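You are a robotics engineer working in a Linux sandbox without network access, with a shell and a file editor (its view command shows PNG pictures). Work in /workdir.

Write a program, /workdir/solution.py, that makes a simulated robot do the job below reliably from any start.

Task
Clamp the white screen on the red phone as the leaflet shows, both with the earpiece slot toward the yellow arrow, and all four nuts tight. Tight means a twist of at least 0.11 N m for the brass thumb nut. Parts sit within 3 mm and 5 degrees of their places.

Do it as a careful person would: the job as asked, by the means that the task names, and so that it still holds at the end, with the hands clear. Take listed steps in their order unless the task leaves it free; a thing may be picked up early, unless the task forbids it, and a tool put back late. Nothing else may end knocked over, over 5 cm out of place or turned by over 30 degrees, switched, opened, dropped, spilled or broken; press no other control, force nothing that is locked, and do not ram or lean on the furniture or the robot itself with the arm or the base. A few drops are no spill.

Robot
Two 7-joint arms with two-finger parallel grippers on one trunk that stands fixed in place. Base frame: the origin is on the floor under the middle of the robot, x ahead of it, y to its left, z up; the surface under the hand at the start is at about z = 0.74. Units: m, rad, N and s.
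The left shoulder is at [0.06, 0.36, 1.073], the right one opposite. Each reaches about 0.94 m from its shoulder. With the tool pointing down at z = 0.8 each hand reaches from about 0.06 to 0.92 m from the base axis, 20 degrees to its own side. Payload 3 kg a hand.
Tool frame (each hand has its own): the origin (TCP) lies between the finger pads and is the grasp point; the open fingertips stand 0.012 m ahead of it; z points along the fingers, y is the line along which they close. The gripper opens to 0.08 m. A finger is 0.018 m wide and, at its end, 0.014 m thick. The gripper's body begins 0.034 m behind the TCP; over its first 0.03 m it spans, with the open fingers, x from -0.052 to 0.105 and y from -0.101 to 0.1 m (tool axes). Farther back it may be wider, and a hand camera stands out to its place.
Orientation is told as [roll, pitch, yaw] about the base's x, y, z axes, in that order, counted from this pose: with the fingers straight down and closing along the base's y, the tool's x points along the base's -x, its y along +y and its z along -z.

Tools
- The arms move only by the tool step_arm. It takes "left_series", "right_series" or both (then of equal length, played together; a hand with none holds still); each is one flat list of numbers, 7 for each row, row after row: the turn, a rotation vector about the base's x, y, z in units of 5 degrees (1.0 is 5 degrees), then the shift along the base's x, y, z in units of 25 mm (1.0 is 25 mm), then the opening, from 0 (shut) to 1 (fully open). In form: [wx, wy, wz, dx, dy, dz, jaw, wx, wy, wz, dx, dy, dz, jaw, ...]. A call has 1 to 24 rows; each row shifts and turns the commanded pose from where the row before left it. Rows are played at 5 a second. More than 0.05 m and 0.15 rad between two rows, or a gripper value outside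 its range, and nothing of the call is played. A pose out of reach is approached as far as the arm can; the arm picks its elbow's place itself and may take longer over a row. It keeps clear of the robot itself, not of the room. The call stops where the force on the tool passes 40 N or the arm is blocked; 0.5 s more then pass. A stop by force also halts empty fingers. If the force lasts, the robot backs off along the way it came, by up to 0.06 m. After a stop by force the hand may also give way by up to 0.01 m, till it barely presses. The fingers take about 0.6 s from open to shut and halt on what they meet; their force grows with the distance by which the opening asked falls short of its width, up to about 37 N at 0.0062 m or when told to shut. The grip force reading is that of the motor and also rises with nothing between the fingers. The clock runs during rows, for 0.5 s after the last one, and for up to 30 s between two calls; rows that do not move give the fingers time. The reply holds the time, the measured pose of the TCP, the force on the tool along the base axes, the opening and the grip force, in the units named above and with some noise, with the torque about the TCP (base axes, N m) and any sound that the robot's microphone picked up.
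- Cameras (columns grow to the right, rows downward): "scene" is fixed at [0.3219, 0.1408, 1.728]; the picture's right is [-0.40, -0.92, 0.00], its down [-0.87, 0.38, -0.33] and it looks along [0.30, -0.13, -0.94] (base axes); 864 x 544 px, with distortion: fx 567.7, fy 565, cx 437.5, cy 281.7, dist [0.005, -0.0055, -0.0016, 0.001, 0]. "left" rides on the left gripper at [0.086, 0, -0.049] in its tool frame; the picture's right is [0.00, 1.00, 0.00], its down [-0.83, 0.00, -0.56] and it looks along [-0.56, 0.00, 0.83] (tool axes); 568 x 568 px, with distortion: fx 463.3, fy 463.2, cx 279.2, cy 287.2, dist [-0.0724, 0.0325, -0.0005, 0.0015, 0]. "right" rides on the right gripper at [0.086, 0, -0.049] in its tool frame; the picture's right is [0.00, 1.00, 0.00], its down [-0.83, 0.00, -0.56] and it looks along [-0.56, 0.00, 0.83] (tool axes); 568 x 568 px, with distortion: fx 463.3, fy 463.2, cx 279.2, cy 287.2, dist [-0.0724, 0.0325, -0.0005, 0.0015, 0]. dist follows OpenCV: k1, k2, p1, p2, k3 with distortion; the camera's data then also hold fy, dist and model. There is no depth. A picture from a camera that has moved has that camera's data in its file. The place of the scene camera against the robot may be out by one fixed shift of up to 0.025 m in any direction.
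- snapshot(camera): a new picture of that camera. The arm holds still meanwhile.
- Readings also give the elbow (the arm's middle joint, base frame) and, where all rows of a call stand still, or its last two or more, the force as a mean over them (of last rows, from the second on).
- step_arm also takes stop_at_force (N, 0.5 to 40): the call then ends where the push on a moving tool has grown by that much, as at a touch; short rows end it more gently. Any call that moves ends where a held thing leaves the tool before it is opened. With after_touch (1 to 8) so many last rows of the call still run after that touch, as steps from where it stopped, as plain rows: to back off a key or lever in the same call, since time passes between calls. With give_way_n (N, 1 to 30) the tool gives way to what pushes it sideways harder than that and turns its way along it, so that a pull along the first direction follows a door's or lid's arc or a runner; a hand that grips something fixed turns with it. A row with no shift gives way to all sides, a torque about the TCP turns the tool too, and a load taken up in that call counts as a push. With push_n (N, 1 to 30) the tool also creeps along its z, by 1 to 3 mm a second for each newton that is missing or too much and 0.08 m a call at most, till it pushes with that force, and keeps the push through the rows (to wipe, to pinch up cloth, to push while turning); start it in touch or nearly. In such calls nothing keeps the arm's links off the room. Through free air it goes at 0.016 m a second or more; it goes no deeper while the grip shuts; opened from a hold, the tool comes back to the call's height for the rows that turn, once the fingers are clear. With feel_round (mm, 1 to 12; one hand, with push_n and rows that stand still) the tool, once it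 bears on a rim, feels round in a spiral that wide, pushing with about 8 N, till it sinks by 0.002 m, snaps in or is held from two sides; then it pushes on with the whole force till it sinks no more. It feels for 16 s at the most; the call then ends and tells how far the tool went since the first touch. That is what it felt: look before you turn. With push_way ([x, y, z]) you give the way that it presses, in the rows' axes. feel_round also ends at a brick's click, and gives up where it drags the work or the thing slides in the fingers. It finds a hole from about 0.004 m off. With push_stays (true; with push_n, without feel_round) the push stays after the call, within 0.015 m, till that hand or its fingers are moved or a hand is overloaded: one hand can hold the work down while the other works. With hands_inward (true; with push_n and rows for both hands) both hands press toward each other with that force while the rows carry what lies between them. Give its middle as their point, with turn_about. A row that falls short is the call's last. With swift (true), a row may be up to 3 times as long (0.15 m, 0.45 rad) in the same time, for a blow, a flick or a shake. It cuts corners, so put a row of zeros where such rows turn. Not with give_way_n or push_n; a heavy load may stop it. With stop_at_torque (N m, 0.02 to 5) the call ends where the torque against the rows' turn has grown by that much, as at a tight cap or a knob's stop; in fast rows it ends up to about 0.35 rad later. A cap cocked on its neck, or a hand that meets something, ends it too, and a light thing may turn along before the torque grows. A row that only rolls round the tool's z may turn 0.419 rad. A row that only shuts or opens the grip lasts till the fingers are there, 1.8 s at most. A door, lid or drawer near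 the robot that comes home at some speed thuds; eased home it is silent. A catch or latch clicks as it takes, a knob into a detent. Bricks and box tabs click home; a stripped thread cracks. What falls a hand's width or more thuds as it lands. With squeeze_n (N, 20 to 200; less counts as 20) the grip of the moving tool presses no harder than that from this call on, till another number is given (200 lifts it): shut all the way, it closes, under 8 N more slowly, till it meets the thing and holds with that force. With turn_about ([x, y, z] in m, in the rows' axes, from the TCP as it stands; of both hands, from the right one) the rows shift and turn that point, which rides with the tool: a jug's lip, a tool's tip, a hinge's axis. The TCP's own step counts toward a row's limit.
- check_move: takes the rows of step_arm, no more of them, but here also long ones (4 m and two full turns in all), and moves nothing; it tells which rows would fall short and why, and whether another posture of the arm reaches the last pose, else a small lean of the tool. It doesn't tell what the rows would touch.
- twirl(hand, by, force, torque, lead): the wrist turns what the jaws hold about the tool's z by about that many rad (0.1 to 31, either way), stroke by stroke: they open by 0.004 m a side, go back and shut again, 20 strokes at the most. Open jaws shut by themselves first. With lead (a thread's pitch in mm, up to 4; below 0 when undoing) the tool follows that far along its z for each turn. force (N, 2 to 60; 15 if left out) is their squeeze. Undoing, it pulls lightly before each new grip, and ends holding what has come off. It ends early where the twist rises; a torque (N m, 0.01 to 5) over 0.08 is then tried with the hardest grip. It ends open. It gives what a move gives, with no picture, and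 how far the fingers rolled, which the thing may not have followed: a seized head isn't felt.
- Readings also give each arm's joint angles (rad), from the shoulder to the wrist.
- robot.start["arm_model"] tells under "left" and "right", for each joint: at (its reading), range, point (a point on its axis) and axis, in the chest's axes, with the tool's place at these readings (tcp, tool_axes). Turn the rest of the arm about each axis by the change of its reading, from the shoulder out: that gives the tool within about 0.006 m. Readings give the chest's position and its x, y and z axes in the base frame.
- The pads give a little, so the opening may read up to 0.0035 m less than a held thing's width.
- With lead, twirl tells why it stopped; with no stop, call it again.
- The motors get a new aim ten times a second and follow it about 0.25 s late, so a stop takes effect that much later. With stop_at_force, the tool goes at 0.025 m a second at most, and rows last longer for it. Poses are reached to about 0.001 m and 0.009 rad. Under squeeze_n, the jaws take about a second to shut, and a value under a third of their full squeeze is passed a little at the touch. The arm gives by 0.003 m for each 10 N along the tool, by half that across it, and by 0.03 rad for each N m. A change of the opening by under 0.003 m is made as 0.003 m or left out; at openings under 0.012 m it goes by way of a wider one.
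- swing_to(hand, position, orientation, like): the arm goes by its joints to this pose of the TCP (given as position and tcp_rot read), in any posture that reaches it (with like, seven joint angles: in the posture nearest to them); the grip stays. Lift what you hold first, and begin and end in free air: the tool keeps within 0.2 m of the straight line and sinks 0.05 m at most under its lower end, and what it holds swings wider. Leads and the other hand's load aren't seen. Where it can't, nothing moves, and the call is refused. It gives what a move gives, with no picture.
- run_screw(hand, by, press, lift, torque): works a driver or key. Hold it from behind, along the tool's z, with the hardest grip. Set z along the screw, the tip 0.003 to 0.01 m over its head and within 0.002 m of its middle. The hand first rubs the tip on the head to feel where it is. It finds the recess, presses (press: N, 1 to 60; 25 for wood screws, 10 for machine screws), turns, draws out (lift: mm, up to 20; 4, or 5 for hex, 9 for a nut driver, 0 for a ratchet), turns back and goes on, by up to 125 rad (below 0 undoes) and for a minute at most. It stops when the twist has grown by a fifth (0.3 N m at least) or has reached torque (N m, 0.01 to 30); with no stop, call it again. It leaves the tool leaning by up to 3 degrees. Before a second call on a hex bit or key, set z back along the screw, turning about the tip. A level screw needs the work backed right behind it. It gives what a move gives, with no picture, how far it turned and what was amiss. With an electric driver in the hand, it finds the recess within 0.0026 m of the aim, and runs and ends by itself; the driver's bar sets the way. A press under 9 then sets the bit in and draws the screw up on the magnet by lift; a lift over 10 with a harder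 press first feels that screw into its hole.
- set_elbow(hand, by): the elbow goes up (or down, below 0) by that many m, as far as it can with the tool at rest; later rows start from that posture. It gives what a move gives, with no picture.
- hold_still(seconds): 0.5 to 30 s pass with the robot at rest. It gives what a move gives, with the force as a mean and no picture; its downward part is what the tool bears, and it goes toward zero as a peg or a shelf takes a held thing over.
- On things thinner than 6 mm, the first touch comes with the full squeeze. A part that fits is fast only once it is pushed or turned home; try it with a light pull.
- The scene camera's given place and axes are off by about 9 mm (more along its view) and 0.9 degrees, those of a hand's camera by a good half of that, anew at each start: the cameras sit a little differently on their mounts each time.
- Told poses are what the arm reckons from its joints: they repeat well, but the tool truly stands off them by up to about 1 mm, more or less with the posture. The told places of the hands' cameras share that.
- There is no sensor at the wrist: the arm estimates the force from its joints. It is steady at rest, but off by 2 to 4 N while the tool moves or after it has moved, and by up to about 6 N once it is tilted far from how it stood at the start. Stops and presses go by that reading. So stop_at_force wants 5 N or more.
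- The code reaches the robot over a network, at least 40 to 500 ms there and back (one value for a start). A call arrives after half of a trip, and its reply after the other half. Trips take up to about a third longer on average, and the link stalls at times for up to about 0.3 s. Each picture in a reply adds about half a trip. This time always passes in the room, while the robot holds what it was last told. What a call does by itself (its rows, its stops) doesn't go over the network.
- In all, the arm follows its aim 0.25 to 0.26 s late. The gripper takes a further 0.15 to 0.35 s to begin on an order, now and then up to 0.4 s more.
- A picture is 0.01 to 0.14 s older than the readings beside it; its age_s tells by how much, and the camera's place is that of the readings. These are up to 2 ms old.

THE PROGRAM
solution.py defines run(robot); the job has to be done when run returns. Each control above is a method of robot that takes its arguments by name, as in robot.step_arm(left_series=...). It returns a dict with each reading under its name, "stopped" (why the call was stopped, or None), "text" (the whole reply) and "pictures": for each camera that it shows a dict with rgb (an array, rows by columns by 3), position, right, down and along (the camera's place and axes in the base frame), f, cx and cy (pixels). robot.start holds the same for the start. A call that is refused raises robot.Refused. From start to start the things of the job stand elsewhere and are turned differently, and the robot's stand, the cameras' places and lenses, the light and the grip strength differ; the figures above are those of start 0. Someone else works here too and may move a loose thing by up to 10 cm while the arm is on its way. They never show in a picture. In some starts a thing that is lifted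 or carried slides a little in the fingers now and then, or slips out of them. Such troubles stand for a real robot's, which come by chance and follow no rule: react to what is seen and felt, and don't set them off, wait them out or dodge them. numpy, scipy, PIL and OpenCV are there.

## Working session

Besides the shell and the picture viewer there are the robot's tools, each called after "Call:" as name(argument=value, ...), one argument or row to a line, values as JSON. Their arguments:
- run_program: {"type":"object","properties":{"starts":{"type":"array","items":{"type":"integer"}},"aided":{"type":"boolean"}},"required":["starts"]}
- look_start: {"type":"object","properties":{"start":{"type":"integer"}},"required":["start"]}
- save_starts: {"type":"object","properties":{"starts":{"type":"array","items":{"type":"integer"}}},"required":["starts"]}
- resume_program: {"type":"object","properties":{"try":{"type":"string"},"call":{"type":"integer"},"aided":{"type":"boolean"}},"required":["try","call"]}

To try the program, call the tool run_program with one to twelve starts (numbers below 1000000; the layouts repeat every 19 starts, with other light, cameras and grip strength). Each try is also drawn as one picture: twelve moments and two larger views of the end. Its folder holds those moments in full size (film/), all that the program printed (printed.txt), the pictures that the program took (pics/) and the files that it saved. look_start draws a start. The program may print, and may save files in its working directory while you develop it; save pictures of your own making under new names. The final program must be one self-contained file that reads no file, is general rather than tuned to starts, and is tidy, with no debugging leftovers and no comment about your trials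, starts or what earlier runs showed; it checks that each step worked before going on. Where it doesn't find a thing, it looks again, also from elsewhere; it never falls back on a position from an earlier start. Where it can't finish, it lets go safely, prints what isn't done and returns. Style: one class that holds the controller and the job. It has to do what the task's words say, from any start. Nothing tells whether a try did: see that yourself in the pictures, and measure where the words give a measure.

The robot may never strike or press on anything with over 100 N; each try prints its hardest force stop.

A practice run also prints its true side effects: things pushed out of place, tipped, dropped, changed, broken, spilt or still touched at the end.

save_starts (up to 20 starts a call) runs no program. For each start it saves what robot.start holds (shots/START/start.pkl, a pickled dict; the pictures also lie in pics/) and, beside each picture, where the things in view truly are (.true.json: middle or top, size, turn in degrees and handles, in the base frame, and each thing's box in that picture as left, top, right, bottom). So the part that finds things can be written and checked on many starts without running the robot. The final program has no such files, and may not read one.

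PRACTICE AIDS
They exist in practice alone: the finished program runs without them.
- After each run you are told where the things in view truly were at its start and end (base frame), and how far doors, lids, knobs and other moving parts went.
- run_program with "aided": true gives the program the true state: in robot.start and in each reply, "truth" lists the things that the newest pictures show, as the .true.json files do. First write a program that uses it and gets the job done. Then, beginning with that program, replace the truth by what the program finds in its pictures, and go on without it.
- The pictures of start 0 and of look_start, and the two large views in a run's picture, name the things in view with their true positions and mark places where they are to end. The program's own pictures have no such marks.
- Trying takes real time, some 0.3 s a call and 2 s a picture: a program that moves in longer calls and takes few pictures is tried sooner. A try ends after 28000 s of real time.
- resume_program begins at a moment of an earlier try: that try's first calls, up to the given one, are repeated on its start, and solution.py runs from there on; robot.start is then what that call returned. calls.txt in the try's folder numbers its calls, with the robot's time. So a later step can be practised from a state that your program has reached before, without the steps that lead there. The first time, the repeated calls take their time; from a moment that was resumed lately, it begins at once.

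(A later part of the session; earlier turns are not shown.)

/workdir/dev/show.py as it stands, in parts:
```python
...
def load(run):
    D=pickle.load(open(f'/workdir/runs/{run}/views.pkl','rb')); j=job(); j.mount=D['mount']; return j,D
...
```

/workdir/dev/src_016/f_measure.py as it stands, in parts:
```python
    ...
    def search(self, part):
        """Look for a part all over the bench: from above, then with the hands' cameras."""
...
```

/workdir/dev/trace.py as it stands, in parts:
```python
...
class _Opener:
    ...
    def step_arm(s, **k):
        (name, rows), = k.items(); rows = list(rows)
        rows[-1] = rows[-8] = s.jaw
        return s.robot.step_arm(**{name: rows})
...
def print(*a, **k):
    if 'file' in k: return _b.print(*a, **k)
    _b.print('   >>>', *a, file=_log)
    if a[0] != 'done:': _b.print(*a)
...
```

View /workdir/dev/m1.png

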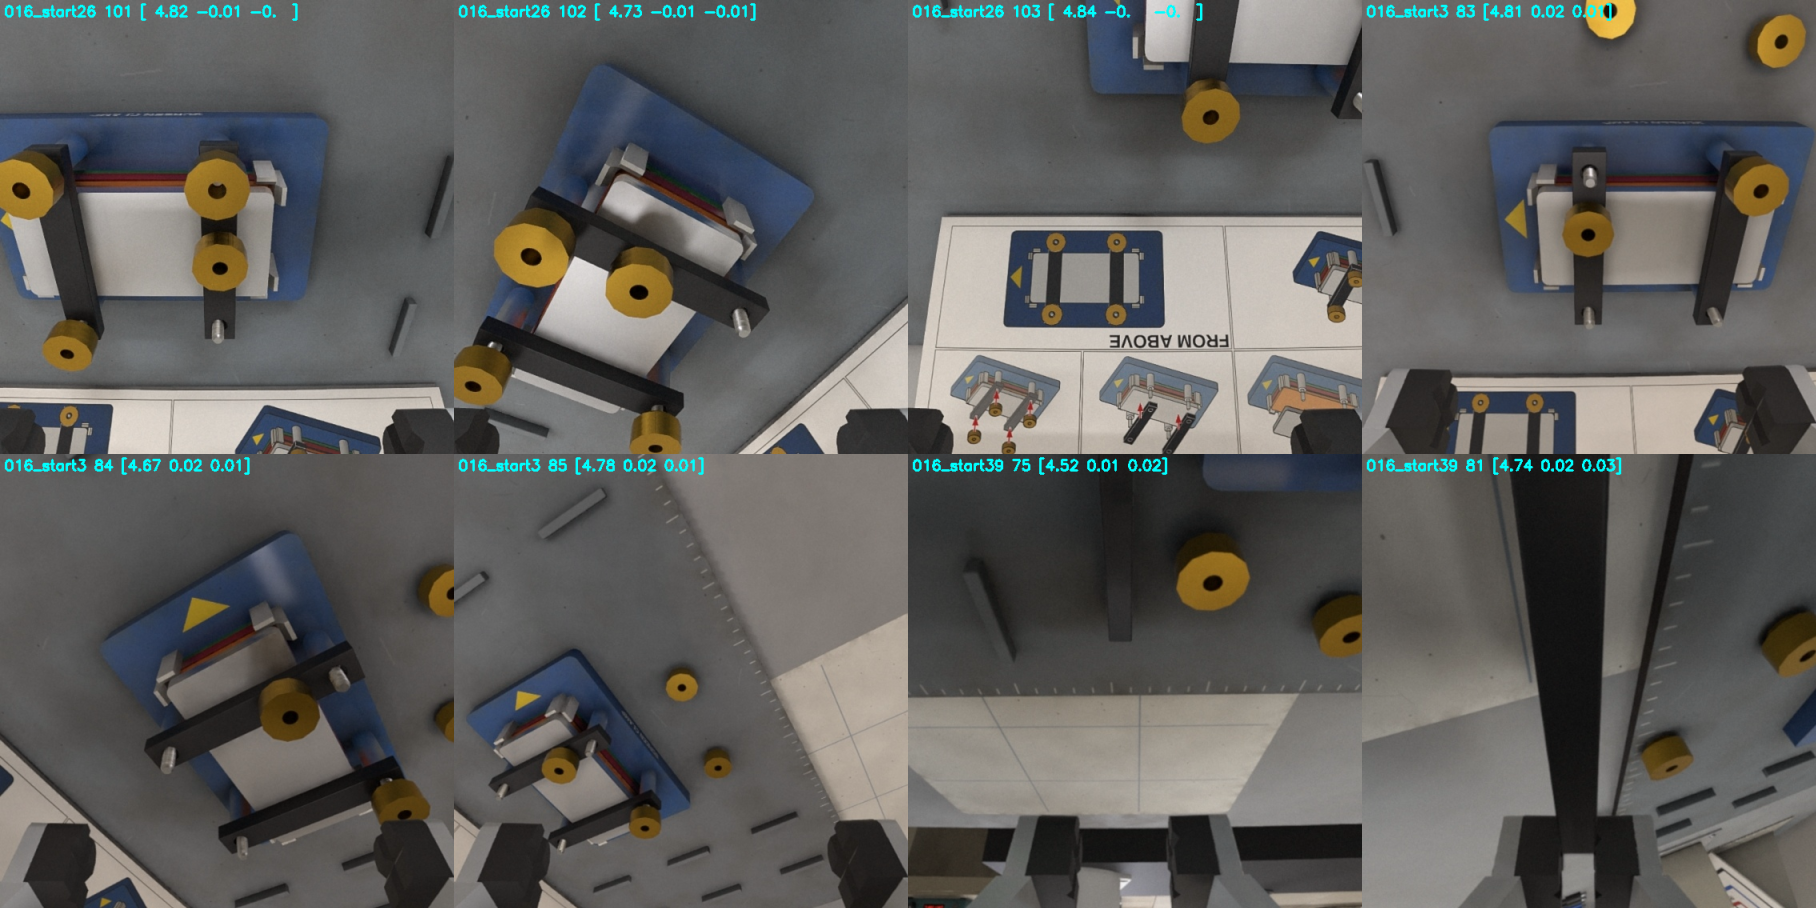

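```bash
cd /workdir; ls runs/016_start30/film; cat runs/016_start30/pics/773_right.json | head -c 900; echo; grep -n "twirl" runs/016_start30/trace.txt | cut -c1-170; awk '$2>1290 && $2<1302' runs/016_start30/calls.txt
```

```text
00_0s.png
01_36s.png
02_96s.png
03_149s.png
04_209s.png
05_325s.png
06_449s.png
07_695s.png
08_830s.png
09_976s.png
10_1207s.png
11_1393s.png
{"position": [0.6444, -0.0692, 0.9581], "right": [-1.0, -0.0006, -0.0052], "down": [-0.0031, 0.8782, 0.4782], "along": [0.0043, 0.4782, -0.8782], "f": 463.3, "cx": 279.2, "cy": 287.2, "fy": 463.2, "dist": [-0.0724, 0.0325, -0.0005, 0.0015, 0], "model": "radial", "age_s": 0.03}
294:  976.3    twirl -> (3, 0.06) (3.002, False) strokes 2 j7 0.515 right tool [-35.6, -41.8, 72.9] yaw-81.5  gap 0.0361 F[-0.4, 0.1, 1.2] 
305: 1026.5      twirl -> (3, 0.06) (3.002, False) strokes 3 j7 1.309 right tool [35.9, 41.9, 72.2] yaw-142.2  gap 0.0352 F[-1.3, 0.4, 1.3] 
316: 1080.5      twirl -> (3, 0.06) (3.002, False) strokes 3 j7 1.339 right tool [36.2, -42.2, 72.9] yaw-141.6  gap 0.0343 F[-1.7, 0.5, 1.5] 
649 1290.9 s step_arm
650 1292.5 s step_arm
651 1293.5 s step_arm
652 1296.7 s step_arm
653 1297.9 s step_arm
654 1298.9 s step_arm
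655 1299.9 s step_arm
656 1301.1 s step_arm
```

View /workdir/runs/016_start30/film.png

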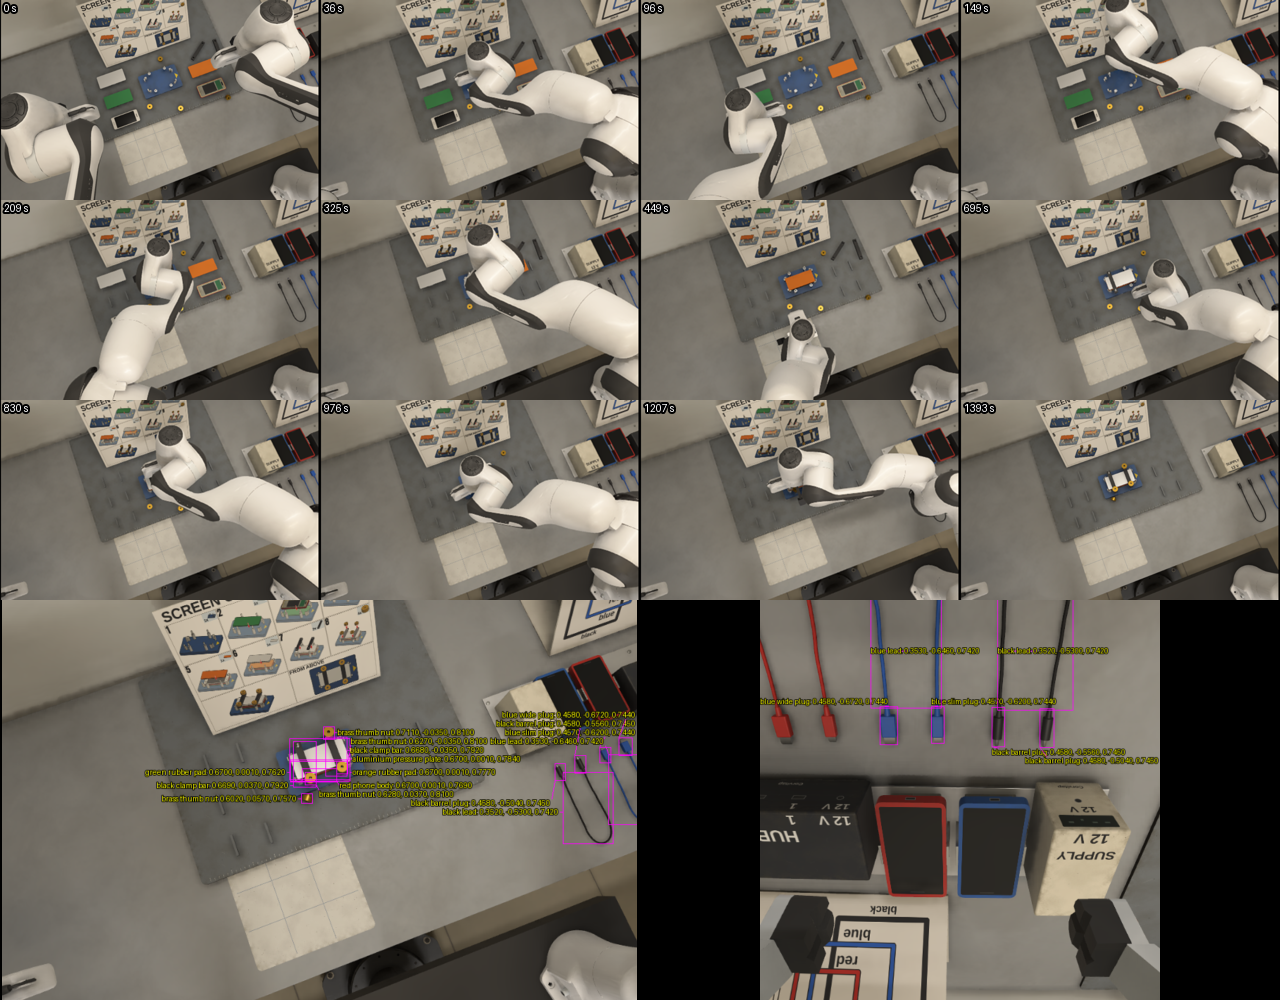

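```bash
cd /workdir; cat > solution.py <<'E'
import numpy as np
def show(tag, s):
    print(tag, s['right_position'], s['right_tcp_rot'], 'J', s['right_joint angles'], 'E', s['right_elbow'], '|', s['stopped'])
def run(robot):
    s = robot.start; show('start', s)
    try: print([j['range'] for j in s['arm_model']['right']['joints']])
    except Exception as e: print(repr(e), str(s.get('arm_model'))[:600])
    rows = [0,0,0, 1.36,0,0, 0]*2
    print(robot.check_move(right_series=rows)['text'][:600])
    s = robot.step_arm(right_series=rows); show('go', s); print(s['text'][:500])
    for by in (0.05, 0.1, 0.2):
        s = robot.set_elbow(hand='right', by=by); show(f'elbow {by}', s); print(s['text'][:300])
    rows = [0,0,0, (0.711-s['right_position'][0])/0.05,0,0, 0]*2
    s = robot.step_arm(right_series=rows); show('go', s)
    rows = [0,0,0, -1,0,1, 0]*3
    s = robot.step_arm(right_series=rows); show('back', s)
    s = robot.swing_to(hand='right', position=s['right_position'], orientation=s['right_tcp_rot'], like=[0.237, 0.012, 0.077, 2.203, -0.002, 0.927, 0.316]); show('swing', s); print(s['text'][:300])
E
python3 - <<'E'
import pickle
s=pickle.load(open('/workdir/shots/0/start.pkl','rb'))
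print(s['arm_model']['right'])
E
```

```text
{'at': [0.23754, 0.01274, 0.07732, 2.20261, -0.00122, 0.9266, 0.31556], 'range': [[-2.86234, 2.86234], [-1.72788, 1.72788], [-2.86234, 2.86234], [0.10472, 3.03687], [-2.86234, 2.86234], [-0.57596, 3.12414], [-3.64774, 2.07694]], 'point': [[0.06, -0.36, 0.0], [0.06, -0.36, 0.0], [0.0639, -0.3591, 0.316], [0.1423, -0.3335, 0.3149], [0.4813, -0.223, 0.1502], [0.4813, -0.223, 0.1502], [0.5649, -0.1957, 0.0432]], 'axis': [[0.0, 0.0, 1.0], [-0.2353, 0.9719, 0.0], [0.0123, 0.003, 0.9999], [-0.3096, 0.9509, 0.001], [0.76, 0.2481, -0.6008], [-0.3104, 0.9506, 0.0], [-0.0002, -0.0001, -1.0]], 'slides': [False, False, False, False, False, False, False], 'tcp': [0.5649, -0.1957, -0.0568], 'tool_axes': [[-1.0, -0.0001, 0.0002], [-0.0001, 1.0, -0.0001], [-0.0002, -0.0001, -1.0]]}
```

Call:
resume_program(
  try="016_start30",
  call=653,
)

```text
start 30: the program crashed; ended at 1305 s after 8 calls; force stops 1, the hardest at 40 N; side effects: clamp nut3 is still touched; picture: runs/017_start30/film.png
truly, at the start (base frame, m): green rubber pad middle [0.659, 0.205, 0.756], turned -90.0 degrees; red phone body middle [0.559, -0.205, 0.758], turned -90.0 degrees; white phone screen middle [0.559, 0.205, 0.756], turned -90.0 degrees; orange rubber pad middle [0.659, -0.205, 0.756], turned -90.0 degrees; aluminium pressure plate middle [0.759, 0.205, 0.758], turned -90.0 degrees; black clamp bar middle [0.722, -0.309, 0.75], turned 86.0 degrees; black clamp bar middle [0.748, -0.219, 0.75], turned 37.0 degrees; brass thumb nut middle [0.519, -0.041, 0.753], turned -36.0 degrees; brass thumb nut middle [0.575, 0.085, 0.753], turned -113.0 degrees; brass thumb nut middle [0.77, -0.038, 0.753], turned 159.0 degrees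; brass thumb nut middle [0.493, -0.26, 0.751], turned -108.0 degrees; blue screen clamp middle [0.669, 0.0, 0.777], turned -90.0 degrees; grey work board middle [0.759, 0.0, 0.747], turned -90.0 degrees; black lead middle [0.352, -0.53, 0.742]
truly, at the end (base frame, m): green rubber pad middle [0.67, 0.001, 0.762], turned -90.0 degrees; red phone body middle [0.67, 0.001, 0.769], turned -91.0 degrees; white phone screen middle [0.67, 0.0, 0.773], turned -91.0 degrees; orange rubber pad middle [0.67, 0.001, 0.777], turned -91.0 degrees; aluminium pressure plate middle [0.67, 0.001, 0.784], turned -91.0 degrees; black clamp bar middle [0.669, 0.037, 0.792], turned 90.0 degrees; black clamp bar middle [0.668, -0.035, 0.792], turned 89.0 degrees; brass thumb nut middle [0.628, 0.037, 0.81], turned 78.0 degrees; brass thumb nut middle [0.627, -0.035, 0.81], turned 76.0 degrees; brass thumb nut middle [0.711, -0.035, 0.81], turned -16.0 degrees; brass thumb nut middle [0.564, 0.035, 0.9], turned 156.0 degrees; blue screen clamp middle [0.669, 0.001, 0.777], turned -91.0 degrees; grey work board middle [0.759, 0.0, 0.747], turned -90.0 degrees; leaflet middle [0.918, 0.0, 0.879], turned -90.0 degrees
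 0.0361, 0.8355]
right_tcp_rot: [0.0, 0.0, -0.001]
right_ft_force: [-1.1, 0.4, 3.0]
right_moment: [-0.01, -0.15, 0.1]
right_finger_gap: 0.0214
right_finger_force: 42.8
rig
elbow 0.05 [0.6414, 0.0359, 0.8354] [0.0, 0.0, -0.001] J [2.859, -1.628, -1.583, 1.464, -1.627, 1.553, 1.182] E [0.386, -0.369, 1.0541] | None
t: 1300.3
left_position: [0.4187, 0.6007, 1.0196]
left_tcp_rot: [0.0, 0.004, -0.002]
left_ft_force: [1.0, 0.2, -0.9]
left_moment: [0.26, 0.25, 0.13]
left_finger_gap: 0.0683
left_finger_force: 0.0
left_joint angles: [0.237, -0.403, -0.808, 2.506, -0.356, 0.956, -0.318]
left_elbow: [0.005, 0.4348, 1.3
elbow 0.1 [0.6414, 0.036, 0.8354] [0.0, 0.0, 0.0] J [2.859, -1.628, -1.583, 1.464, -1.627, 1.553, 1.182] E [0.386, -0.369, 1.0541] | None
t: 1301.4
left_position: [0.4187, 0.6007, 1.0196]
left_tcp_rot: [0.0, 0.004, -0.002]
left_ft_force: [1.0, 0.3, -1.0]
left_moment: [0.24, 0.25, 0.12]
left_finger_gap: 0.0683
left_finger_force: 0.0
left_joint angles: [0.237, -0.403, -0.808, 2.506, -0.356, 0.956, -0.318]
left_elbow: [0.005, 0.4348, 1.3
elbow 0.2 [0.6414, 0.036, 0.8354] [0.0, 0.0, -0.001] J [2.859, -1.628, -1.583, 1.464, -1.627, 1.553, 1.182] E [0.386, -0.369, 1.0541] | None
t: 1302.5
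left_position: [0.4187, 0.6007, 1.0196]
left_tcp_rot: [0.0, 0.004, -0.002]
left_ft_force: [1.0, 0.3, -0.9]
left_moment: [0.22, 0.27, 0.1]
left_finger_gap: 0.0683
left_finger_force: 0.0
left_joint angles: [0.237, -0.403, -0.808, 2.506, -0.356, 0.956, -0.318]
left_elbow: [0.005, 0.4348, 1.38
go [0.6431, 0.0354, 0.8344] [0.0, 0.002, -0.001] J [2.861, -1.628, -1.583, 1.457, -1.627, 1.552, 1.178] E [0.3861, -0.368, 1.0539] | None
back [0.5679, 0.0348, 0.9085] [0.0, 0.002, -0.001] J [2.742, -1.424, -1.583, 1.744, -1.428, 1.534, 1.34] E [0.3801, -0.406, 1.118] | None
Traceback (most recent call last):
  File "solution.py", line 17, in run
    s = robot.swing_to(hand='right', position=s['right_position'], orientation=s['right_tcp_rot'], like=[0.237, 0.012, 0.077, 2.203, -0.002, 0.927, 0.316]); show('swing', s); print(s['text'][:300])
Refused: it found no way there; nothing moved
```

```bash
cd /workdir; cat > solution.py <<'E'
import numpy as np
H='right'
def show(tag, s):
    print(tag, s['t'], s[H+'_position'], 'J', s[H+'_joint angles'], 'E', s[H+'_elbow'], '|', s['stopped'])
def run(robot):
    s = robot.start; show('start', s)
    def go(p):
        d=np.array(p)-s[H+'_position']; n=int(np.linalg.norm(d)/.035)+1
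        return robot.step_arm(right_series=[0,0,0,*(d/n/.025),0]*n)
    def sw():
        try: return robot.swing_to(hand=H, position=s[H+'_position'], orientation=s[H+'_tcp_rot'], like=[0.237, 0.012, 0.077, 2.203, -0.002, 0.927, 0.316])
        except robot.Refused as e: print('refused', e); return s
    s=go((.6,.03,.95)); show('up',s)
    s=go((.565,-.2,1.02)); show('neutral',s)
    s=sw(); show('swing',s)
    for _ in range(2):
        s = robot.set_elbow(hand=H, by=.3); show('elbow', s)
    s=sw(); show('swing',s)
    s=go((.71,.036,.9)); show('far',s)
    s=go((.42,-.6,1.02)); show('park',s)
    s=sw(); show('swing',s)
    s=go((.71,.036,.9)); show('far',s)
    s = robot.set_elbow(hand=H, by=.3); show('elbow', s)
    s=go((.42,-.0,.9)); show('near',s)
    s=go((.71,-.3,.9)); show('far right',s)
    s=go((.42,-.6,1.02)); show('park',s)
    s=go((.71,.036,.9)); show('far',s)
E
```

```text
(no output)
```

Call:
resume_program(
  try="016_start30",
  call=653,
)

```text
start 30: the program ran to its end; ended at 1339 s after 15 calls; force stops 0; side effects: clamp nut3 is still touched; picture: runs/018_start30/film.png
truly, at the start (base frame, m): green rubber pad middle [0.659, 0.205, 0.756], turned -90.0 degrees; red phone body middle [0.559, -0.205, 0.758], turned -90.0 degrees; white phone screen middle [0.559, 0.205, 0.756], turned -90.0 degrees; orange rubber pad middle [0.659, -0.205, 0.756], turned -90.0 degrees; aluminium pressure plate middle [0.759, 0.205, 0.758], turned -90.0 degrees; black clamp bar middle [0.722, -0.309, 0.75], turned 86.0 degrees; black clamp bar middle [0.748, -0.219, 0.75], turned 37.0 degrees; brass thumb nut middle [0.519, -0.041, 0.753], turned -36.0 degrees; brass thumb nut middle [0.575, 0.085, 0.753], turned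 -113.0 degrees; brass thumb nut middle [0.77, -0.038, 0.753], turned 159.0 degrees; brass thumb nut middle [0.493, -0.26, 0.751], turned -108.0 degrees; blue screen clamp middle [0.669, 0.0, 0.777], turned -90.0 degrees; grey work board middle [0.759, 0.0, 0.747], turned -90.0 degrees; black lead middle [0.352, -0.53, 0.742]
truly, at the end (base frame, m): green rubber pad middle [0.67, 0.001, 0.762], turned -90.0 degrees; red phone body middle [0.67, 0.001, 0.769], turned -91.0 degrees; orange rubber pad middle [0.67, 0.001, 0.777], turned -91.0 degrees; aluminium pressure plate middle [0.67, 0.001, 0.784], turned -91.0 degrees; black clamp bar middle [0.669, 0.037, 0.792], turned 90.0 degrees; black clamp bar middle [0.668, -0.035, 0.792], turned 89.0 degrees; brass thumb nut middle [0.628, 0.037, 0.81], turned 80.0 degrees; brass thumb nut middle [0.627, -0.035, 0.81], turned 76.0 degrees; brass thumb nut middle [0.711, -0.035, 0.81], turned -16.0 degrees; brass thumb nut middle [0.707, 0.037, 0.887], turned 156.0 degrees; blue screen clamp middle [0.67, 0.001, 0.777], turned -91.0 degrees; grey work board middle [0.759, 0.0, 0.747], turned -90.0 degrees; leaflet middle [0.918, 0.0, 0.879], turned -90.0 degrees
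start 1297.9 [0.6389, 0.0369, 0.8359] J [2.857, -1.628, -1.581, 1.47, -1.625, 1.555, 1.187] E [0.386, -0.369, 1.0541] | None
up 1299.5 [0.6003, 0.0304, 0.9488] J [2.777, -1.386, -1.541, 1.621, -1.384, 1.592, 1.262] E [0.3789, -0.3942, 1.133] | None
neutral 1301.7 [0.5643, -0.1999, 1.0202] J [2.117, -1.405, -1.297, 2.093, -1.286, 1.719, 1.114] E [0.288, -0.582, 1.147] | None
swing 1305.9 [0.5649, -0.1999, 1.0196] J [0.337, 0.005, -0.028, 2.203, -0.003, 0.935, 0.309] E [0.14, -0.335, 1.389] | None
elbow 1307.0 [0.5647, -0.1998, 1.0198] J [0.337, 0.003, -0.028, 2.203, -0.003, 0.937, 0.311] E [0.14, -0.335, 1.389] | None
elbow 1308.1 [0.5647, -0.1998, 1.0198] J [0.337, 0.003, -0.028, 2.203, -0.003, 0.937, 0.311] E [0.14, -0.335, 1.389] | None
swing 1309.1 [0.5647, -0.1998, 1.0198] J [0.337, 0.003, -0.028, 2.203, -0.003, 0.937, 0.311] E [0.14, -0.335, 1.389] | None
far 1311.7 [0.7095, 0.0367, 0.9] J [0.471, 0.878, 0.119, 1.18, -0.106, 1.093, 0.597] E [0.3192, -0.2169, 1.212] | None
park 1316.7 [0.42, -0.6007, 1.0204] J [-0.218, -0.3, -0.365, 2.515, -0.136, 0.911, -0.485] E [0.0339, -0.3841, 1.3979] | None
swing 1318.2 [0.42, -0.6004, 1.0199] J [0.056, -0.346, -0.632, 2.51, -0.255, 0.93, -0.393] E [0.0189, -0.4113, 1.393] | None
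far 1323.2 [0.7094, 0.0358, 0.9] J [0.606, 0.874, -0.089, 1.183, 0.072, 1.089, 0.515] E [0.3072, -0.1979, 1.2128] | None
elbow 1324.2 [0.7092, 0.0357, 0.9001] J [0.606, 0.873, -0.087, 1.187, 0.073, 1.089, 0.515] E [0.3072, -0.1979, 1.2128] | None
near 1326.8 [0.4207, -0.0013, 0.9004] J [0.815, 0.157, -0.031, 2.365, 0.003, 0.623, 0.78] E [0.1519, -0.2668, 1.372] | None
far right 1330.0 [0.7107, -0.2992, 0.9009] J [0.316, 0.531, -0.248, 1.796, 0.164, 0.836, -0.01] E [0.2839, -0.3079, 1.305] | None
park 1333.4 [0.4184, -0.5996, 1.02] J [-0.028, -0.333, -0.55, 2.519, -0.22, 0.923, -0.421] E [0.022, -0.402, 1.395] | None
far 1338.4 [0.7108, 0.0372, 0.9006] J [0.578, 0.88, -0.045, 1.169, 0.037, 1.094, 0.532] E [0.3102, -0.201, 1.2111] | None
```

```bash
cd /workdir; for s in 24 26 35 30 23; do echo == $s; grep -n -B3 "limit at 40" runs/016_start$s/trace.txt | cut -c1-190; done; echo; grep -h "fit pick" runs/01[56]_*/trace.txt | awk '{for(i=1;i<=NF;i++) if($i=="sup") print $(i+1), $4, $5}' | sort -n | head -n 22 | tr '\n' ';'; echo;  grep -h "follow_clamp ->" runs/016_*/trace.txt | grep -v "0.0, 0.0, 0.0" | cut -c10-80 | uniq | head -n 30
```

```text
== 24
340-  943.5    carry_out bar right cost 5.64 take [294.7, 160.6, 18.1] yaw-28.0 z[-0.29, 0.15, -0.95] gap 0.071 skew 0.62 goal [175.0, 70.0, 4.5] yaw135.0  seat None
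341-  956.2        fit pick bar moved [ 0.   0.1 -0.2] [-0.  0.  0.] sup 0.69 pic 122
342-  959.9        lower -> 0.3 right tool [294.5, 160.1, 18.4] yaw-27.8 z[-0.29, 0.15, -0.94] gap 0.071 F[-1.8, 0.6, 0.8] 
343:  964.9          PLAY {'squeeze_n': 200} stopped in row 1 (right hand): the force on the tool passed its limit at 40 N (the readings are from after the stop); the commanded pose is now t
344-  964.9        set_gap -> 0.000: gap 0.0 force 20.7
345:  964.9      pick RAISED RuntimeError('the fingers did not close on the bar') right tool [295.8, 161.8, 23.6] yaw-27.8 z[-0.29, 0.15, -0.95] gap 0.0 F[-0.5, -0.1, 2.2] the force on the t
346:  964.9    carry_out RAISED RuntimeError('the fingers did not close on the bar') right tool [295.8, 161.8, 23.6] yaw-27.8 z[-0.29, 0.15, -0.95] gap 0.0 F[-0.5, -0.1, 2.2] the force on th
347:  964.9  advance RAISED RuntimeError('the fingers did not close on the bar') right tool [295.8, 161.8, 23.6] yaw-27.8 z[-0.29, 0.15, -0.95] gap 0.0 F[-0.5, -0.1, 2.2] the force on the to
348-   >>> the fingers did not close on the bar
349:  964.9  recover right tool [295.8, 161.8, 23.6] yaw-27.8 z[-0.29, 0.15, -0.95] gap 0.0 F[-0.5, -0.1, 2.2] the force on the tool passed its limit at 40 N (the readings are from after the
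== 26
1:   42.8        lower -> -0.2 left tool [0.2, -0.2, 26.2] yaw-90.0  gap 0.02 F[-1.7, -1.2, 2.6] the force on the tool passed its limit at 40 N (the readings are from after the stop)
2-   45.3        lower -> -0.2 left tool [0.6, -0.2, 26.2] yaw-90.0  gap 0.02 F[-1.1, -2.4, 1.0] TOUCH
3-   46.3      feel_height -> 745.8 1
4-   46.3    calibrate -> left [668.3, -0.4, 745.8] yaw-90.0  lens [ 0.8 -6.6 16.6]
5:   79.8        lower -> 0.3 right tool [0.6, -1.5, 26.7] yaw-89.9  gap 0.02 F[-0.7, 0.0, 0.5] the force on the tool passed its limit at 40 N (the readings are from after the stop)
== 35
1:   35.0        lower -> 0.4 left tool [0.2, -1.5, 26.8] yaw-90.0  gap 0.0201 F[-0.6, 1.4, 2.4] the force on the tool passed its limit at 40 N (the readings are from after the stop)
2-   37.4        lower -> 0.4 left tool [0.6, -1.1, 26.8] yaw-90.0  gap 0.0201 F[0.8, -1.6, 0.5] TOUCH
3-   38.5      feel_height -> 746.4 1
4-   38.5    calibrate -> left [669.4, 50.6, 746.4] yaw-89.5  lens [ 6.3 -0.3 -9.1]
5:   73.7        lower -> -0.4 right tool [-1.9, 0.2, 26.0] yaw-89.8  gap 0.0201 F[3.0, 0.4, 0.4] the force on the tool passed its limit at 40 N (the readings are from after the stop)
== 30
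1:   39.5        lower -> -0.4 right tool [0.3, 1.1, 26.0] yaw-90.1  gap 0.02 F[-0.5, 0.0, 1.1] the force on the tool passed its limit at 40 N (the readings are from after the stop)
== 23
1:   37.2        lower -> 0.0 left tool [0.8, 0.6, 26.4] yaw-89.9  gap 0.0201 F[0.6, 0.2, 2.0] the force on the tool passed its limit at 40 N (the readings are from after the stop)

0.24 nut moved;0.27 plate moved;0.32 bar moved;0.32 phone moved;0.33 bar moved;0.33 phone moved;0.37 plate moved;0.38 phone moved;0.41 plate moved;0.43 plate moved;0.44 bar moved;0.44 nut moved;0.44 nut moved;0.44 plate moved;0.46 plate moved;0.47 green pad;0.47 nut moved;0.48 green pad;0.48 green pad;0.49 nut moved;0.49 plate moved;0.50 green pad;
  follow_clamp -> [0.9, -0.1, -0.0] yaw-0.1 
  follow_clamp -> [0.8, -0.5, -0.0] yaw-0.1 
  follow_clamp -> [-1.1, 0.1, -0.0] yaw-0.2 
  follow_clamp -> [-1.1, 0.7, -0.0] yaw-0.6 
  follow_clamp -> [1.9, -3.9, -0.0] yaw-2.4 
  follow_clamp -> [0.5, -0.7, -0.0] yaw0.3 
```

```bash
cd /workdir; grep -v "set_gap\|fit check_hold\|advance RAISED\|carry_out RAISED\|fit follow\|recover\|pick RAISED\|follow_clamp" runs/016_start24/trace.txt | awk '$1>130 && $1<520 || /^   >>>/ && !d' | cut -c1-185 | head -n 75
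```

```text
  133.7    locate -> phone [205.2, -110.4, 11.9] yaw-0.0  sup 0.68 pics [21, 22] TRUE [206, -111, 12] yaw-90.0 tilt0
  133.7  survey -> 
   >>> done: finding the clamp and the parts
   >>> done: freeing the nuts
  133.7  advance ======== green pad [0]
  143.2    carry_out green pad left cost 1.14 take [-204.9, -7.5, 22.6] yaw-179.7  gap 0.072 skew 0.00 goal [0.0, 0.0, 16.5] yaw180.0  seat 0
  147.6        fit pick green pad moved [-0.6  0.2 -0.2] [ 0.  -0.2 -0.3] sup 0.56 pic 23
  151.4        lower -> 0.5 left tool [-202.3, -8.0, 23.1] yaw179.7  gap 0.0717 F[-0.3, 0.3, 1.5] 
  158.7      pick -> left tool [-205.2, -7.9, 34.6] yaw-179.8  gap 0.057 F[-0.7, 0.3, 0.5]  hold [-0.2, 0.0, 11.9] yaw0.2 
  160.4      DROPPED green pad left tool [-161.8, -0.0, 40.3] yaw-179.8  gap 0.071 F[-0.5, 0.2, 0.8] 
   >>> the green pad slipped out
  168.5    locate -> green pad [-174.9, -2.8, 10.3] yaw-179.8 z[-0.11, -0.0, 0.99] sup 0.69 pics [24, 25] TRUE [-175, -4, 9] yaw-90.0 tilt7
  174.9  advance ======== green pad [0]
  174.9    carry_out green pad left cost 1.33 take [-174.9, -2.8, 23.9] yaw-179.8 z[0.17, 0.0, -0.99] gap 0.072 skew 0.00 goal [0.0, 0.0, 16.5] yaw180.0  seat 0
  177.6        fit pick green pad moved [-0.1  0.2 -0.4] [ 0.  -0.1 -0. ] sup 0.69 pic 28
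  181.2        lower -> 0.7 left tool [-174.9, -2.8, 24.6] yaw-179.4 z[0.17, -0.0, -0.99] gap 0.072 F[1.8, -0.3, 1.2] 
   >>> the green pad slipped out
  197.6    locate -> green pad [-175.3, 0.3, 10.1] yaw-178.5 z[-0.11, -0.0, 0.99] sup 0.70 pics [29, 30] TRUE [-176, -1, 9] yaw-89.0 tilt7
  203.9  advance ======== green pad [0]
  203.9    carry_out green pad left cost 1.39 take [-175.3, 0.3, 23.6] yaw-178.5 z[0.17, 0.0, -0.99] gap 0.072 skew 0.00 goal [0.0, 0.0, 16.5] yaw180.0  seat 0
  206.8        fit pick green pad moved [-0.4  0.4 -0.2] [ 0.  -0.  -0.1] sup 0.66 pic 33
  210.4        lower -> -0.5 left tool [-174.7, -0.4, 23.1] yaw-178.6 z[0.17, 0.0, -0.99] gap 0.072 F[-0.5, -0.2, 2.9] 
  218.1      pick -> left tool [-175.0, 0.1, 34.7] yaw-179.0 z[0.17, 0.0, -0.99] gap 0.057 F[-0.2, -0.5, -0.3]  hold [2.1, 0.0, 13.5] yaw-0.4 z[-0.06, 0.0, -1.0]
  222.3      check_hold -> [3.2, 0.0, 13.6] yaw-0.4 z[-0.05, 0.0, -1.0]
  231.4      lower -> 10.7 left tool [3.1, 0.2, 40.9] yaw179.6 z[0.06, 0.0, -1.0] gap 0.057 F[-0.1, -0.9, 2.1] TOUCH
  232.3      check_hold -> [3.0, 0.0, 13.6] yaw-0.4 z[0.1, 0.0, -0.99]
   >>> the green pad has slid too far in the fingers
  236.5    check_hold -> [2.9, 0.0, 13.7] yaw-0.4 z[0.11, 0.0, -0.99]
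  239.9    lower -> 0.7 left tool [-120.7, -229.3, 10.5] yaw179.7 z[-0.1, 0.0, -0.99] gap 0.057 F[0.3, -0.7, 2.0] 
  239.9    let_go [-125.0, -229.3, -2.8] yaw-179.9 
  250.0  advance ======== green pad [0]
  256.2    locate -> green pad [-124.7, -228.9, -3.4] yaw-179.9  sup 0.79 pics [39, 40] TRUE [-125, -230, -5] yaw-90.0 tilt0
  256.2    carry_out green pad left cost 1.11 take [-124.7, -228.9, 8.6] yaw-179.9  gap 0.072 skew 0.00 goal [0.0, 0.0, 16.5] yaw180.0  seat 0
  259.3        fit pick green pad moved [ 0.   0.2 -0.1] [-0.  -0.  -0.1] sup 0.77 pic 41
  263.0        lower -> 0.8 left tool [-125.5, -228.5, 9.4] yaw179.8  gap 0.0717 F[-0.9, 0.7, 1.4] 
   >>> the fingers did not close on the green pad
  274.5  advance ======== green pad [0]
  280.0    locate -> green pad [-204.1, -214.2, -3.8] yaw-165.0  sup 0.76 pics [42, 43] TRUE [-205, -214, -5] yaw-75.0 tilt0
  283.4    locate -> green pad [-204.3, -214.3, -3.2] yaw-165.0  sup 0.73 pics [43, 44] TRUE [-205, -214, -5] yaw-75.0 tilt0
  283.4    carry_out green pad left cost 0.30 take [-233.3, -222.1, 6.8] yaw-165.0  gap 0.072 skew 0.00 goal [-175.0, -230.0, -3.5] yaw180.0  seat None
  287.8        fit pick green pad moved [-0.6 -0.9 -0.1] [-0. -0.  0.] sup 0.76 pic 45
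  291.9        lower -> -0.6 left tool [-232.5, -221.6, 6.2] yaw-165.1  gap 0.072 F[0.2, -1.1, 1.9] TOUCH
  299.4      pick -> left tool [-232.8, -222.0, 19.5] yaw-164.7  gap 0.057 F[0.4, -0.6, 0.6]  hold [-29.8, 0.0, 11.0] yaw-0.2 
  301.1      check_hold -> [-29.5, 0.0, 10.9] yaw-0.2 
  304.9      lower -> -0.3 left tool [-204.0, -230.2, 7.1] yaw179.9  gap 0.057 F[-0.6, 0.3, 1.8] TOUCH
  304.9      let_go [-174.5, -230.2, -3.8] yaw-180.0 
  309.1  advance ======== green pad [0]
  314.1    locate -> green pad [-174.0, -230.3, -3.7] yaw179.7  sup 0.78 pics [47, 48] TRUE [-175, -232, -5] yaw-90.0 tilt0
  314.1    carry_out green pad left cost 1.12 take [-174.0, -230.3, 8.5] yaw179.7  gap 0.072 skew 0.00 goal [0.0, 0.0, 16.5] yaw180.0  seat 0
  318.8        fit pick green pad moved [-0.   0.6 -0.1] [ 0.  -0.1 -0. ] sup 0.77 pic 49
  322.4        lower -> 0.2 left tool [-174.7, -230.7, 8.7] yaw179.7  gap 0.0723 F[-0.9, -1.1, 2.6] 
  330.1      pick -> left tool [-173.7, -230.5, 20.5] yaw179.3  gap 0.057 F[-1.2, 0.1, 1.0]  hold [-0.0, 0.0, 11.8] yaw0.0 
  333.1      DROPPED green pad left tool [-162.4, -0.9, 63.7] yaw-179.8  gap 0.071 F[-0.9, 0.4, 0.7] 
   >>> the green pad slipped out
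  341.2    locate -> green pad [-164.2, 2.1, 10.7] yaw-179.7  sup 0.71 pics [50, 51] TRUE [-165, 1, 9] yaw-90.0 tilt0
  347.8  advance ======== green pad [0]
  347.8    carry_out green pad left cost 1.47 take [-164.2, 2.1, 22.6] yaw-179.7  gap 0.072 skew 0.00 goal [0.0, 0.0, 16.5] yaw180.0  seat 0
  350.7        fit pick green pad moved [-0.6  0.4 -0.1] [ 0.  -0.1 -0. ] sup 0.64 pic 54
  354.3        lower -> 0.1 left tool [-163.3, 0.7, 22.7] yaw-179.8  gap 0.072 F[-0.6, -1.0, 2.4] 
  361.6      pick -> left tool [-163.7, 1.3, 34.5] yaw-179.8  gap 0.057 F[-0.4, -0.2, -0.3]  hold [-0.1, 0.0, 12.5] yaw-0.1 
  364.7      check_hold -> [1.1, 0.0, 12.2] yaw-0.1 
  373.4      lower -> 10.5 left tool [1.5, 0.2, 39.2] yaw-179.9  gap 0.057 F[-0.5, -0.3, 1.0] TOUCH
  374.2      check_hold -> [1.0, 0.0, 12.1] yaw-0.1 z[0.15, -0.0, -0.99]
   >>> the green pad has slid too far in the fingers
  378.4    check_hold -> [0.9, 0.0, 12.2] yaw-0.1 z[0.16, -0.0, -0.99]
  381.9    lower -> 0.5 left tool [-122.4, -230.2, 8.9] yaw-179.9 z[-0.15, -0.0, -0.99] gap 0.057 F[-1.4, -0.5, 2.2] 
  381.9    let_go [-125.2, -230.3, -3.0] yaw-179.8 
  392.2  advance ======== green pad [0]
  398.4    locate -> green pad [-124.9, -229.9, -3.6] yaw-179.9  sup 0.78 pics [60, 61] TRUE [-126, -230, -5] yaw-90.0 tilt0
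  398.4    carry_out green pad left cost 1.11 take [-124.9, -229.9, 8.6] yaw-179.9  gap 0.072 skew 0.00 goal [0.0, 0.0, 16.5] yaw180.0  seat 0
  401.6        fit pick green pad moved [-0.   0.1 -0.1] [-0. -0. -0.] sup 0.76 pic 62
  405.2        lower -> -1.0 left tool [-124.9, -230.4, 7.6] yaw180.0  gap 0.072 F[-1.5, -0.2, 2.2] 
  409.2      pick -> left tool [-124.7, -230.3, 21.4] yaw180.0  gap 0.057 F[-0.9, -0.5, -0.4]  hold [-0.0, 0.0, 12.4] yaw-0.1 
   >>> the green pad slipped out
  420.1    locate -> green pad [-154.5, -43.5, 9.3] yaw-179.0 z[0.01, -0.21, 0.98] sup 0.66 pics [63, 64] TRUE [-156, -45, 7] yaw-89.0 tilt12
```

```bash
cd /workdir; cat > /tmp/st.py <<'E'
import re,glob,sys,collections
for f in sorted(glob.glob('runs/01[56]_*/trace.txt')):
    out=[]; cur=None
    for l in open(f):
        m=re.search(r'carry_out (green pad|phone|screen|orange pad|plate|bar|nut) (\w+) cost.*seat (\w+)',l)
        if m:
            cur=None
            if m[3]!='None': cur=dict(k=m[1][:2],h=m[2][0],x=None,ev=[]); out.append(cur)
            continue
        if cur is None: continue
        m=re.search(r'pick -> .*hold \[([-\d.]+)',l)
        if m: cur['x']=float(m[1])
        m=re.search(r'check_hold -> \[([-\d.]+)',l)
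        if m and cur['x'] is not None and 'd' not in cur: cur['d']=float(m[1])-cur['x']
        m=re.search(r'lower -> ([-\d.]+)',l)
        if m and 'd' in cur: cur['ev'].append(float(m[1]))
        if 'RAISED' in l: cur=None
    print(f.split('/')[1][4:], ' '.join(f"{c['k']}{c['h']}{c['d']:+.1f}"+''.join('!' if e>(2.3 if c['k']=='nu' else 8 if c['k']=='ba' else 4) else '' for e in c['ev']) for c in out if c['ev']))
E
python3 /tmp/st.py
```

```text
start1 grl+1.9! phl+0.8 scl+1.0 orl+1.5! pll+1.3 bal-1.6! bal-0.2 nul-0.4 nul-1.5 nul-0.1!
start11 grl+1.2 phr-0.2 scr-0.6 pll+0.8
start12 phl-0.1 pll+0.5 bar-2.1 nur-2.8! nur-1.8 nur-0.7 nur-0.3
start13 grl+1.4 phl+0.0 scl+0.3 orl+1.8 pll+2.0 bar-0.5 bar-0.9 nur-0.1
start14 grl+1.0 scl+0.3 bal+0.6 bar-1.0 nur-1.7! nur-2.1 nur-1.1! nur-0.2!
start16 grl+1.0! phl+0.7 scl+0.5 pll+1.2 bar-0.9 bar-3.2! nur+0.4
start18 phl-0.1 orl+0.1 pll+0.1
start2 phl-0.6 scl-0.6 bar-2.0! bal-1.3 nul-0.6 nur-0.5
start3 grl+1.0! grl+1.0!
start5 grl+0.0! phl-1.4 scl-0.8 orr+1.5 pll-0.2!!!!!!!!! pll+0.4 bar-1.8
start7 phl+1.1 scl+0.6 pll+2.0 bar-3.3!
start8 grl+0.9 phl+0.0 orr-0.4! pll+1.6 bar+0.0 bar-3.1! nur+0.1 nul-0.1 nul-0.5
start23 grl+1.1 phl-0.1 scl+0.3 orr+0.4 pll+1.3 bar-2.2! nur-1.4 nul-0.8 nul-0.2
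start24 grl+1.1! grl+1.2! grl+0.2!! phl+0.2 scl+0.2 pll+2.0 bar+0.0 bar-1.3 nur-0.1 nul-0.2!
start26 grl+1.0 phl-0.4 scl-0.2 orr+0.6 pll+1.1 bar-1.3 bar-2.0 nur-0.7 nur-2.7
start27 
start29 scl-1.1 orr+0.6! pll-0.9 bar-1.0 bar-2.9! nur-0.3 nur-1.1 nul-0.3
start3 phl+0.6 scl+1.0 pll+0.8 bar-0.8! bar-0.7 nur-1.0
start30 phl+0.0 scl+0.0 orr+1.7 orr+0.9 pll+0.9 bar-1.0 bar-2.1 bar+0.0 nur-0.2 nur-0.5
start32 grl+0.0 phl-0.8 scl-0.9 orl-0.1 pll+0.5 bar-2.4 nur-1.3 nul-0.2! nul-0.7
start35 grl+1.5 phl+1.3 scl+0.8 orl+0.8 pll+2.0 bar-0.9 nur-0.6 nur-0.1 nul-0.9
start37 grl-0.2!! phl-1.2 scl-0.7 orl+1.0!! pll-0.2 bal-2.2 bar-3.4! nul-1.8! nul-1.5 nul-1.5! nul-1.6
start39 grl+1.4 scl+0.7 orl-0.8 pll+1.7 bal-0.9!
start40 grl+0.3 phl+4.9! orl-0.1 pll+1.3 bar-1.5 bar-0.7 nur-1.2 nur+0.1! nur-0.4
```

```bash
cd /workdir; cat > /tmp/st2.py <<'E'
import re,glob
for f in sorted(glob.glob('runs/01[56]_*/trace.txt')):
    cur=None
    for l in open(f):
        m=re.search(r'carry_out (green pad|phone|screen|orange pad|plate) (\w+) cost.*seat (\w+)',l)
        if 'carry_out' in l or 'advance' in l:
            if cur and '!' in cur: print(cur)
            cur=f"{f.split('/')[1][4:]} {m[1]} {m[2]}:" if m and m[3]!='None' else None
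            continue
        if cur is None: continue
        m=re.search(r'(pick|check_hold) -> .*?\[([-\d.]+), -?0.0, ([-\d.]+)\] yaw(\S+) (?:z\[([-\d.]+))?',l)
        if m: cur+=f" {m[1][0]}({m[2]},{m[5] or 0})"
        m=re.search(r'lower -> ([-\d.]+) \w+ tool \[([-\d.]+), ([-\d.]+), [-\d.]+\] yaw(\S+)',l)
        if m and 'c(' in cur: cur+=f" L{m[1]}{'!' if float(m[1])>4 else ''}[{m[2]},{m[3]},{m[4]}]"
E
python3 /tmp/st2.py | cut -c1-260
```

```text
start1 green pad left: p(-0.3,0) c(1.6,0) L19.2![1.5,0.3,179.6]
start1 orange pad left: p(-14.6,0.08) c(-13.1,0.08) L4.4![-12.8,0.5,-179.9] c(-13.1,0.09) L2.9[-13.0,1.1,-179.9]
start16 green pad left: p(9.2,0) c(15.5,-0.2) L19.3![13.0,0.3,179.8] c(15.6,-0.2) L-0.1[13.0,0.4,179.7]
start3 green pad left: p(-3.2,0.04) c(-2.2,0.05) L7.9![-1.9,0.2,-179.9] c(-2.3,0.17)
start3 green pad left: p(-2.4,0.04) c(-1.4,0.04) L19.2![-0.7,-0.3,179.8] c(-1.3,0.07) L0.2[-1.5,0.7,-179.7]
start5 green pad left: p(0.1,0) c(0.1,0) L19.5![0.4,0.4,179.8] c(0.2,0) L-0.2[0.0,0.3,179.9]
start8 orange pad right: p(15.8,-0.13) c(15.4,-0.12) L4.9![-13.7,0.1,-0.0] c(15.5,-0.13) L0.4[-14.4,-0.5,0.0]
start24 green pad left: p(2.1,-0.06) c(3.2,-0.05) L10.7![3.1,0.2,179.6] c(3.0,0.1)
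start24 green pad left: p(-0.1,0) c(1.1,0) L10.5![1.5,0.2,-179.9] c(1.0,0.15)
start24 green pad left: p(-0.1,0) c(0.1,0) L16.8![0.3,0.2,-179.9] c(0.1,0.05) L19.4![-0.0,0.2,179.8] c(0.1,0.05) L0.4[0.2,-0.6,179.8]
start29 orange pad right: p(-0.1,0) c(0.5,0) L4.1![-0.5,0.3,-0.4] c(0.6,0) L1.9[-0.2,0.4,-0.4]
start37 orange pad left: p(-0.2,0) c(0.8,0) L4.6![1.2,0.5,179.8] c(-0.9,0) L5.0![-0.9,0.5,-179.8] c(-0.8,0) L0.3[-0.4,-0.4,-179.7]
start40 phone left: p(-0.3,0) c(4.6,-0.04) L12.2![3.8,0.1,-179.9] c(-1.0,0.11) L0.1[-0.2,0.9,-179.9]
```

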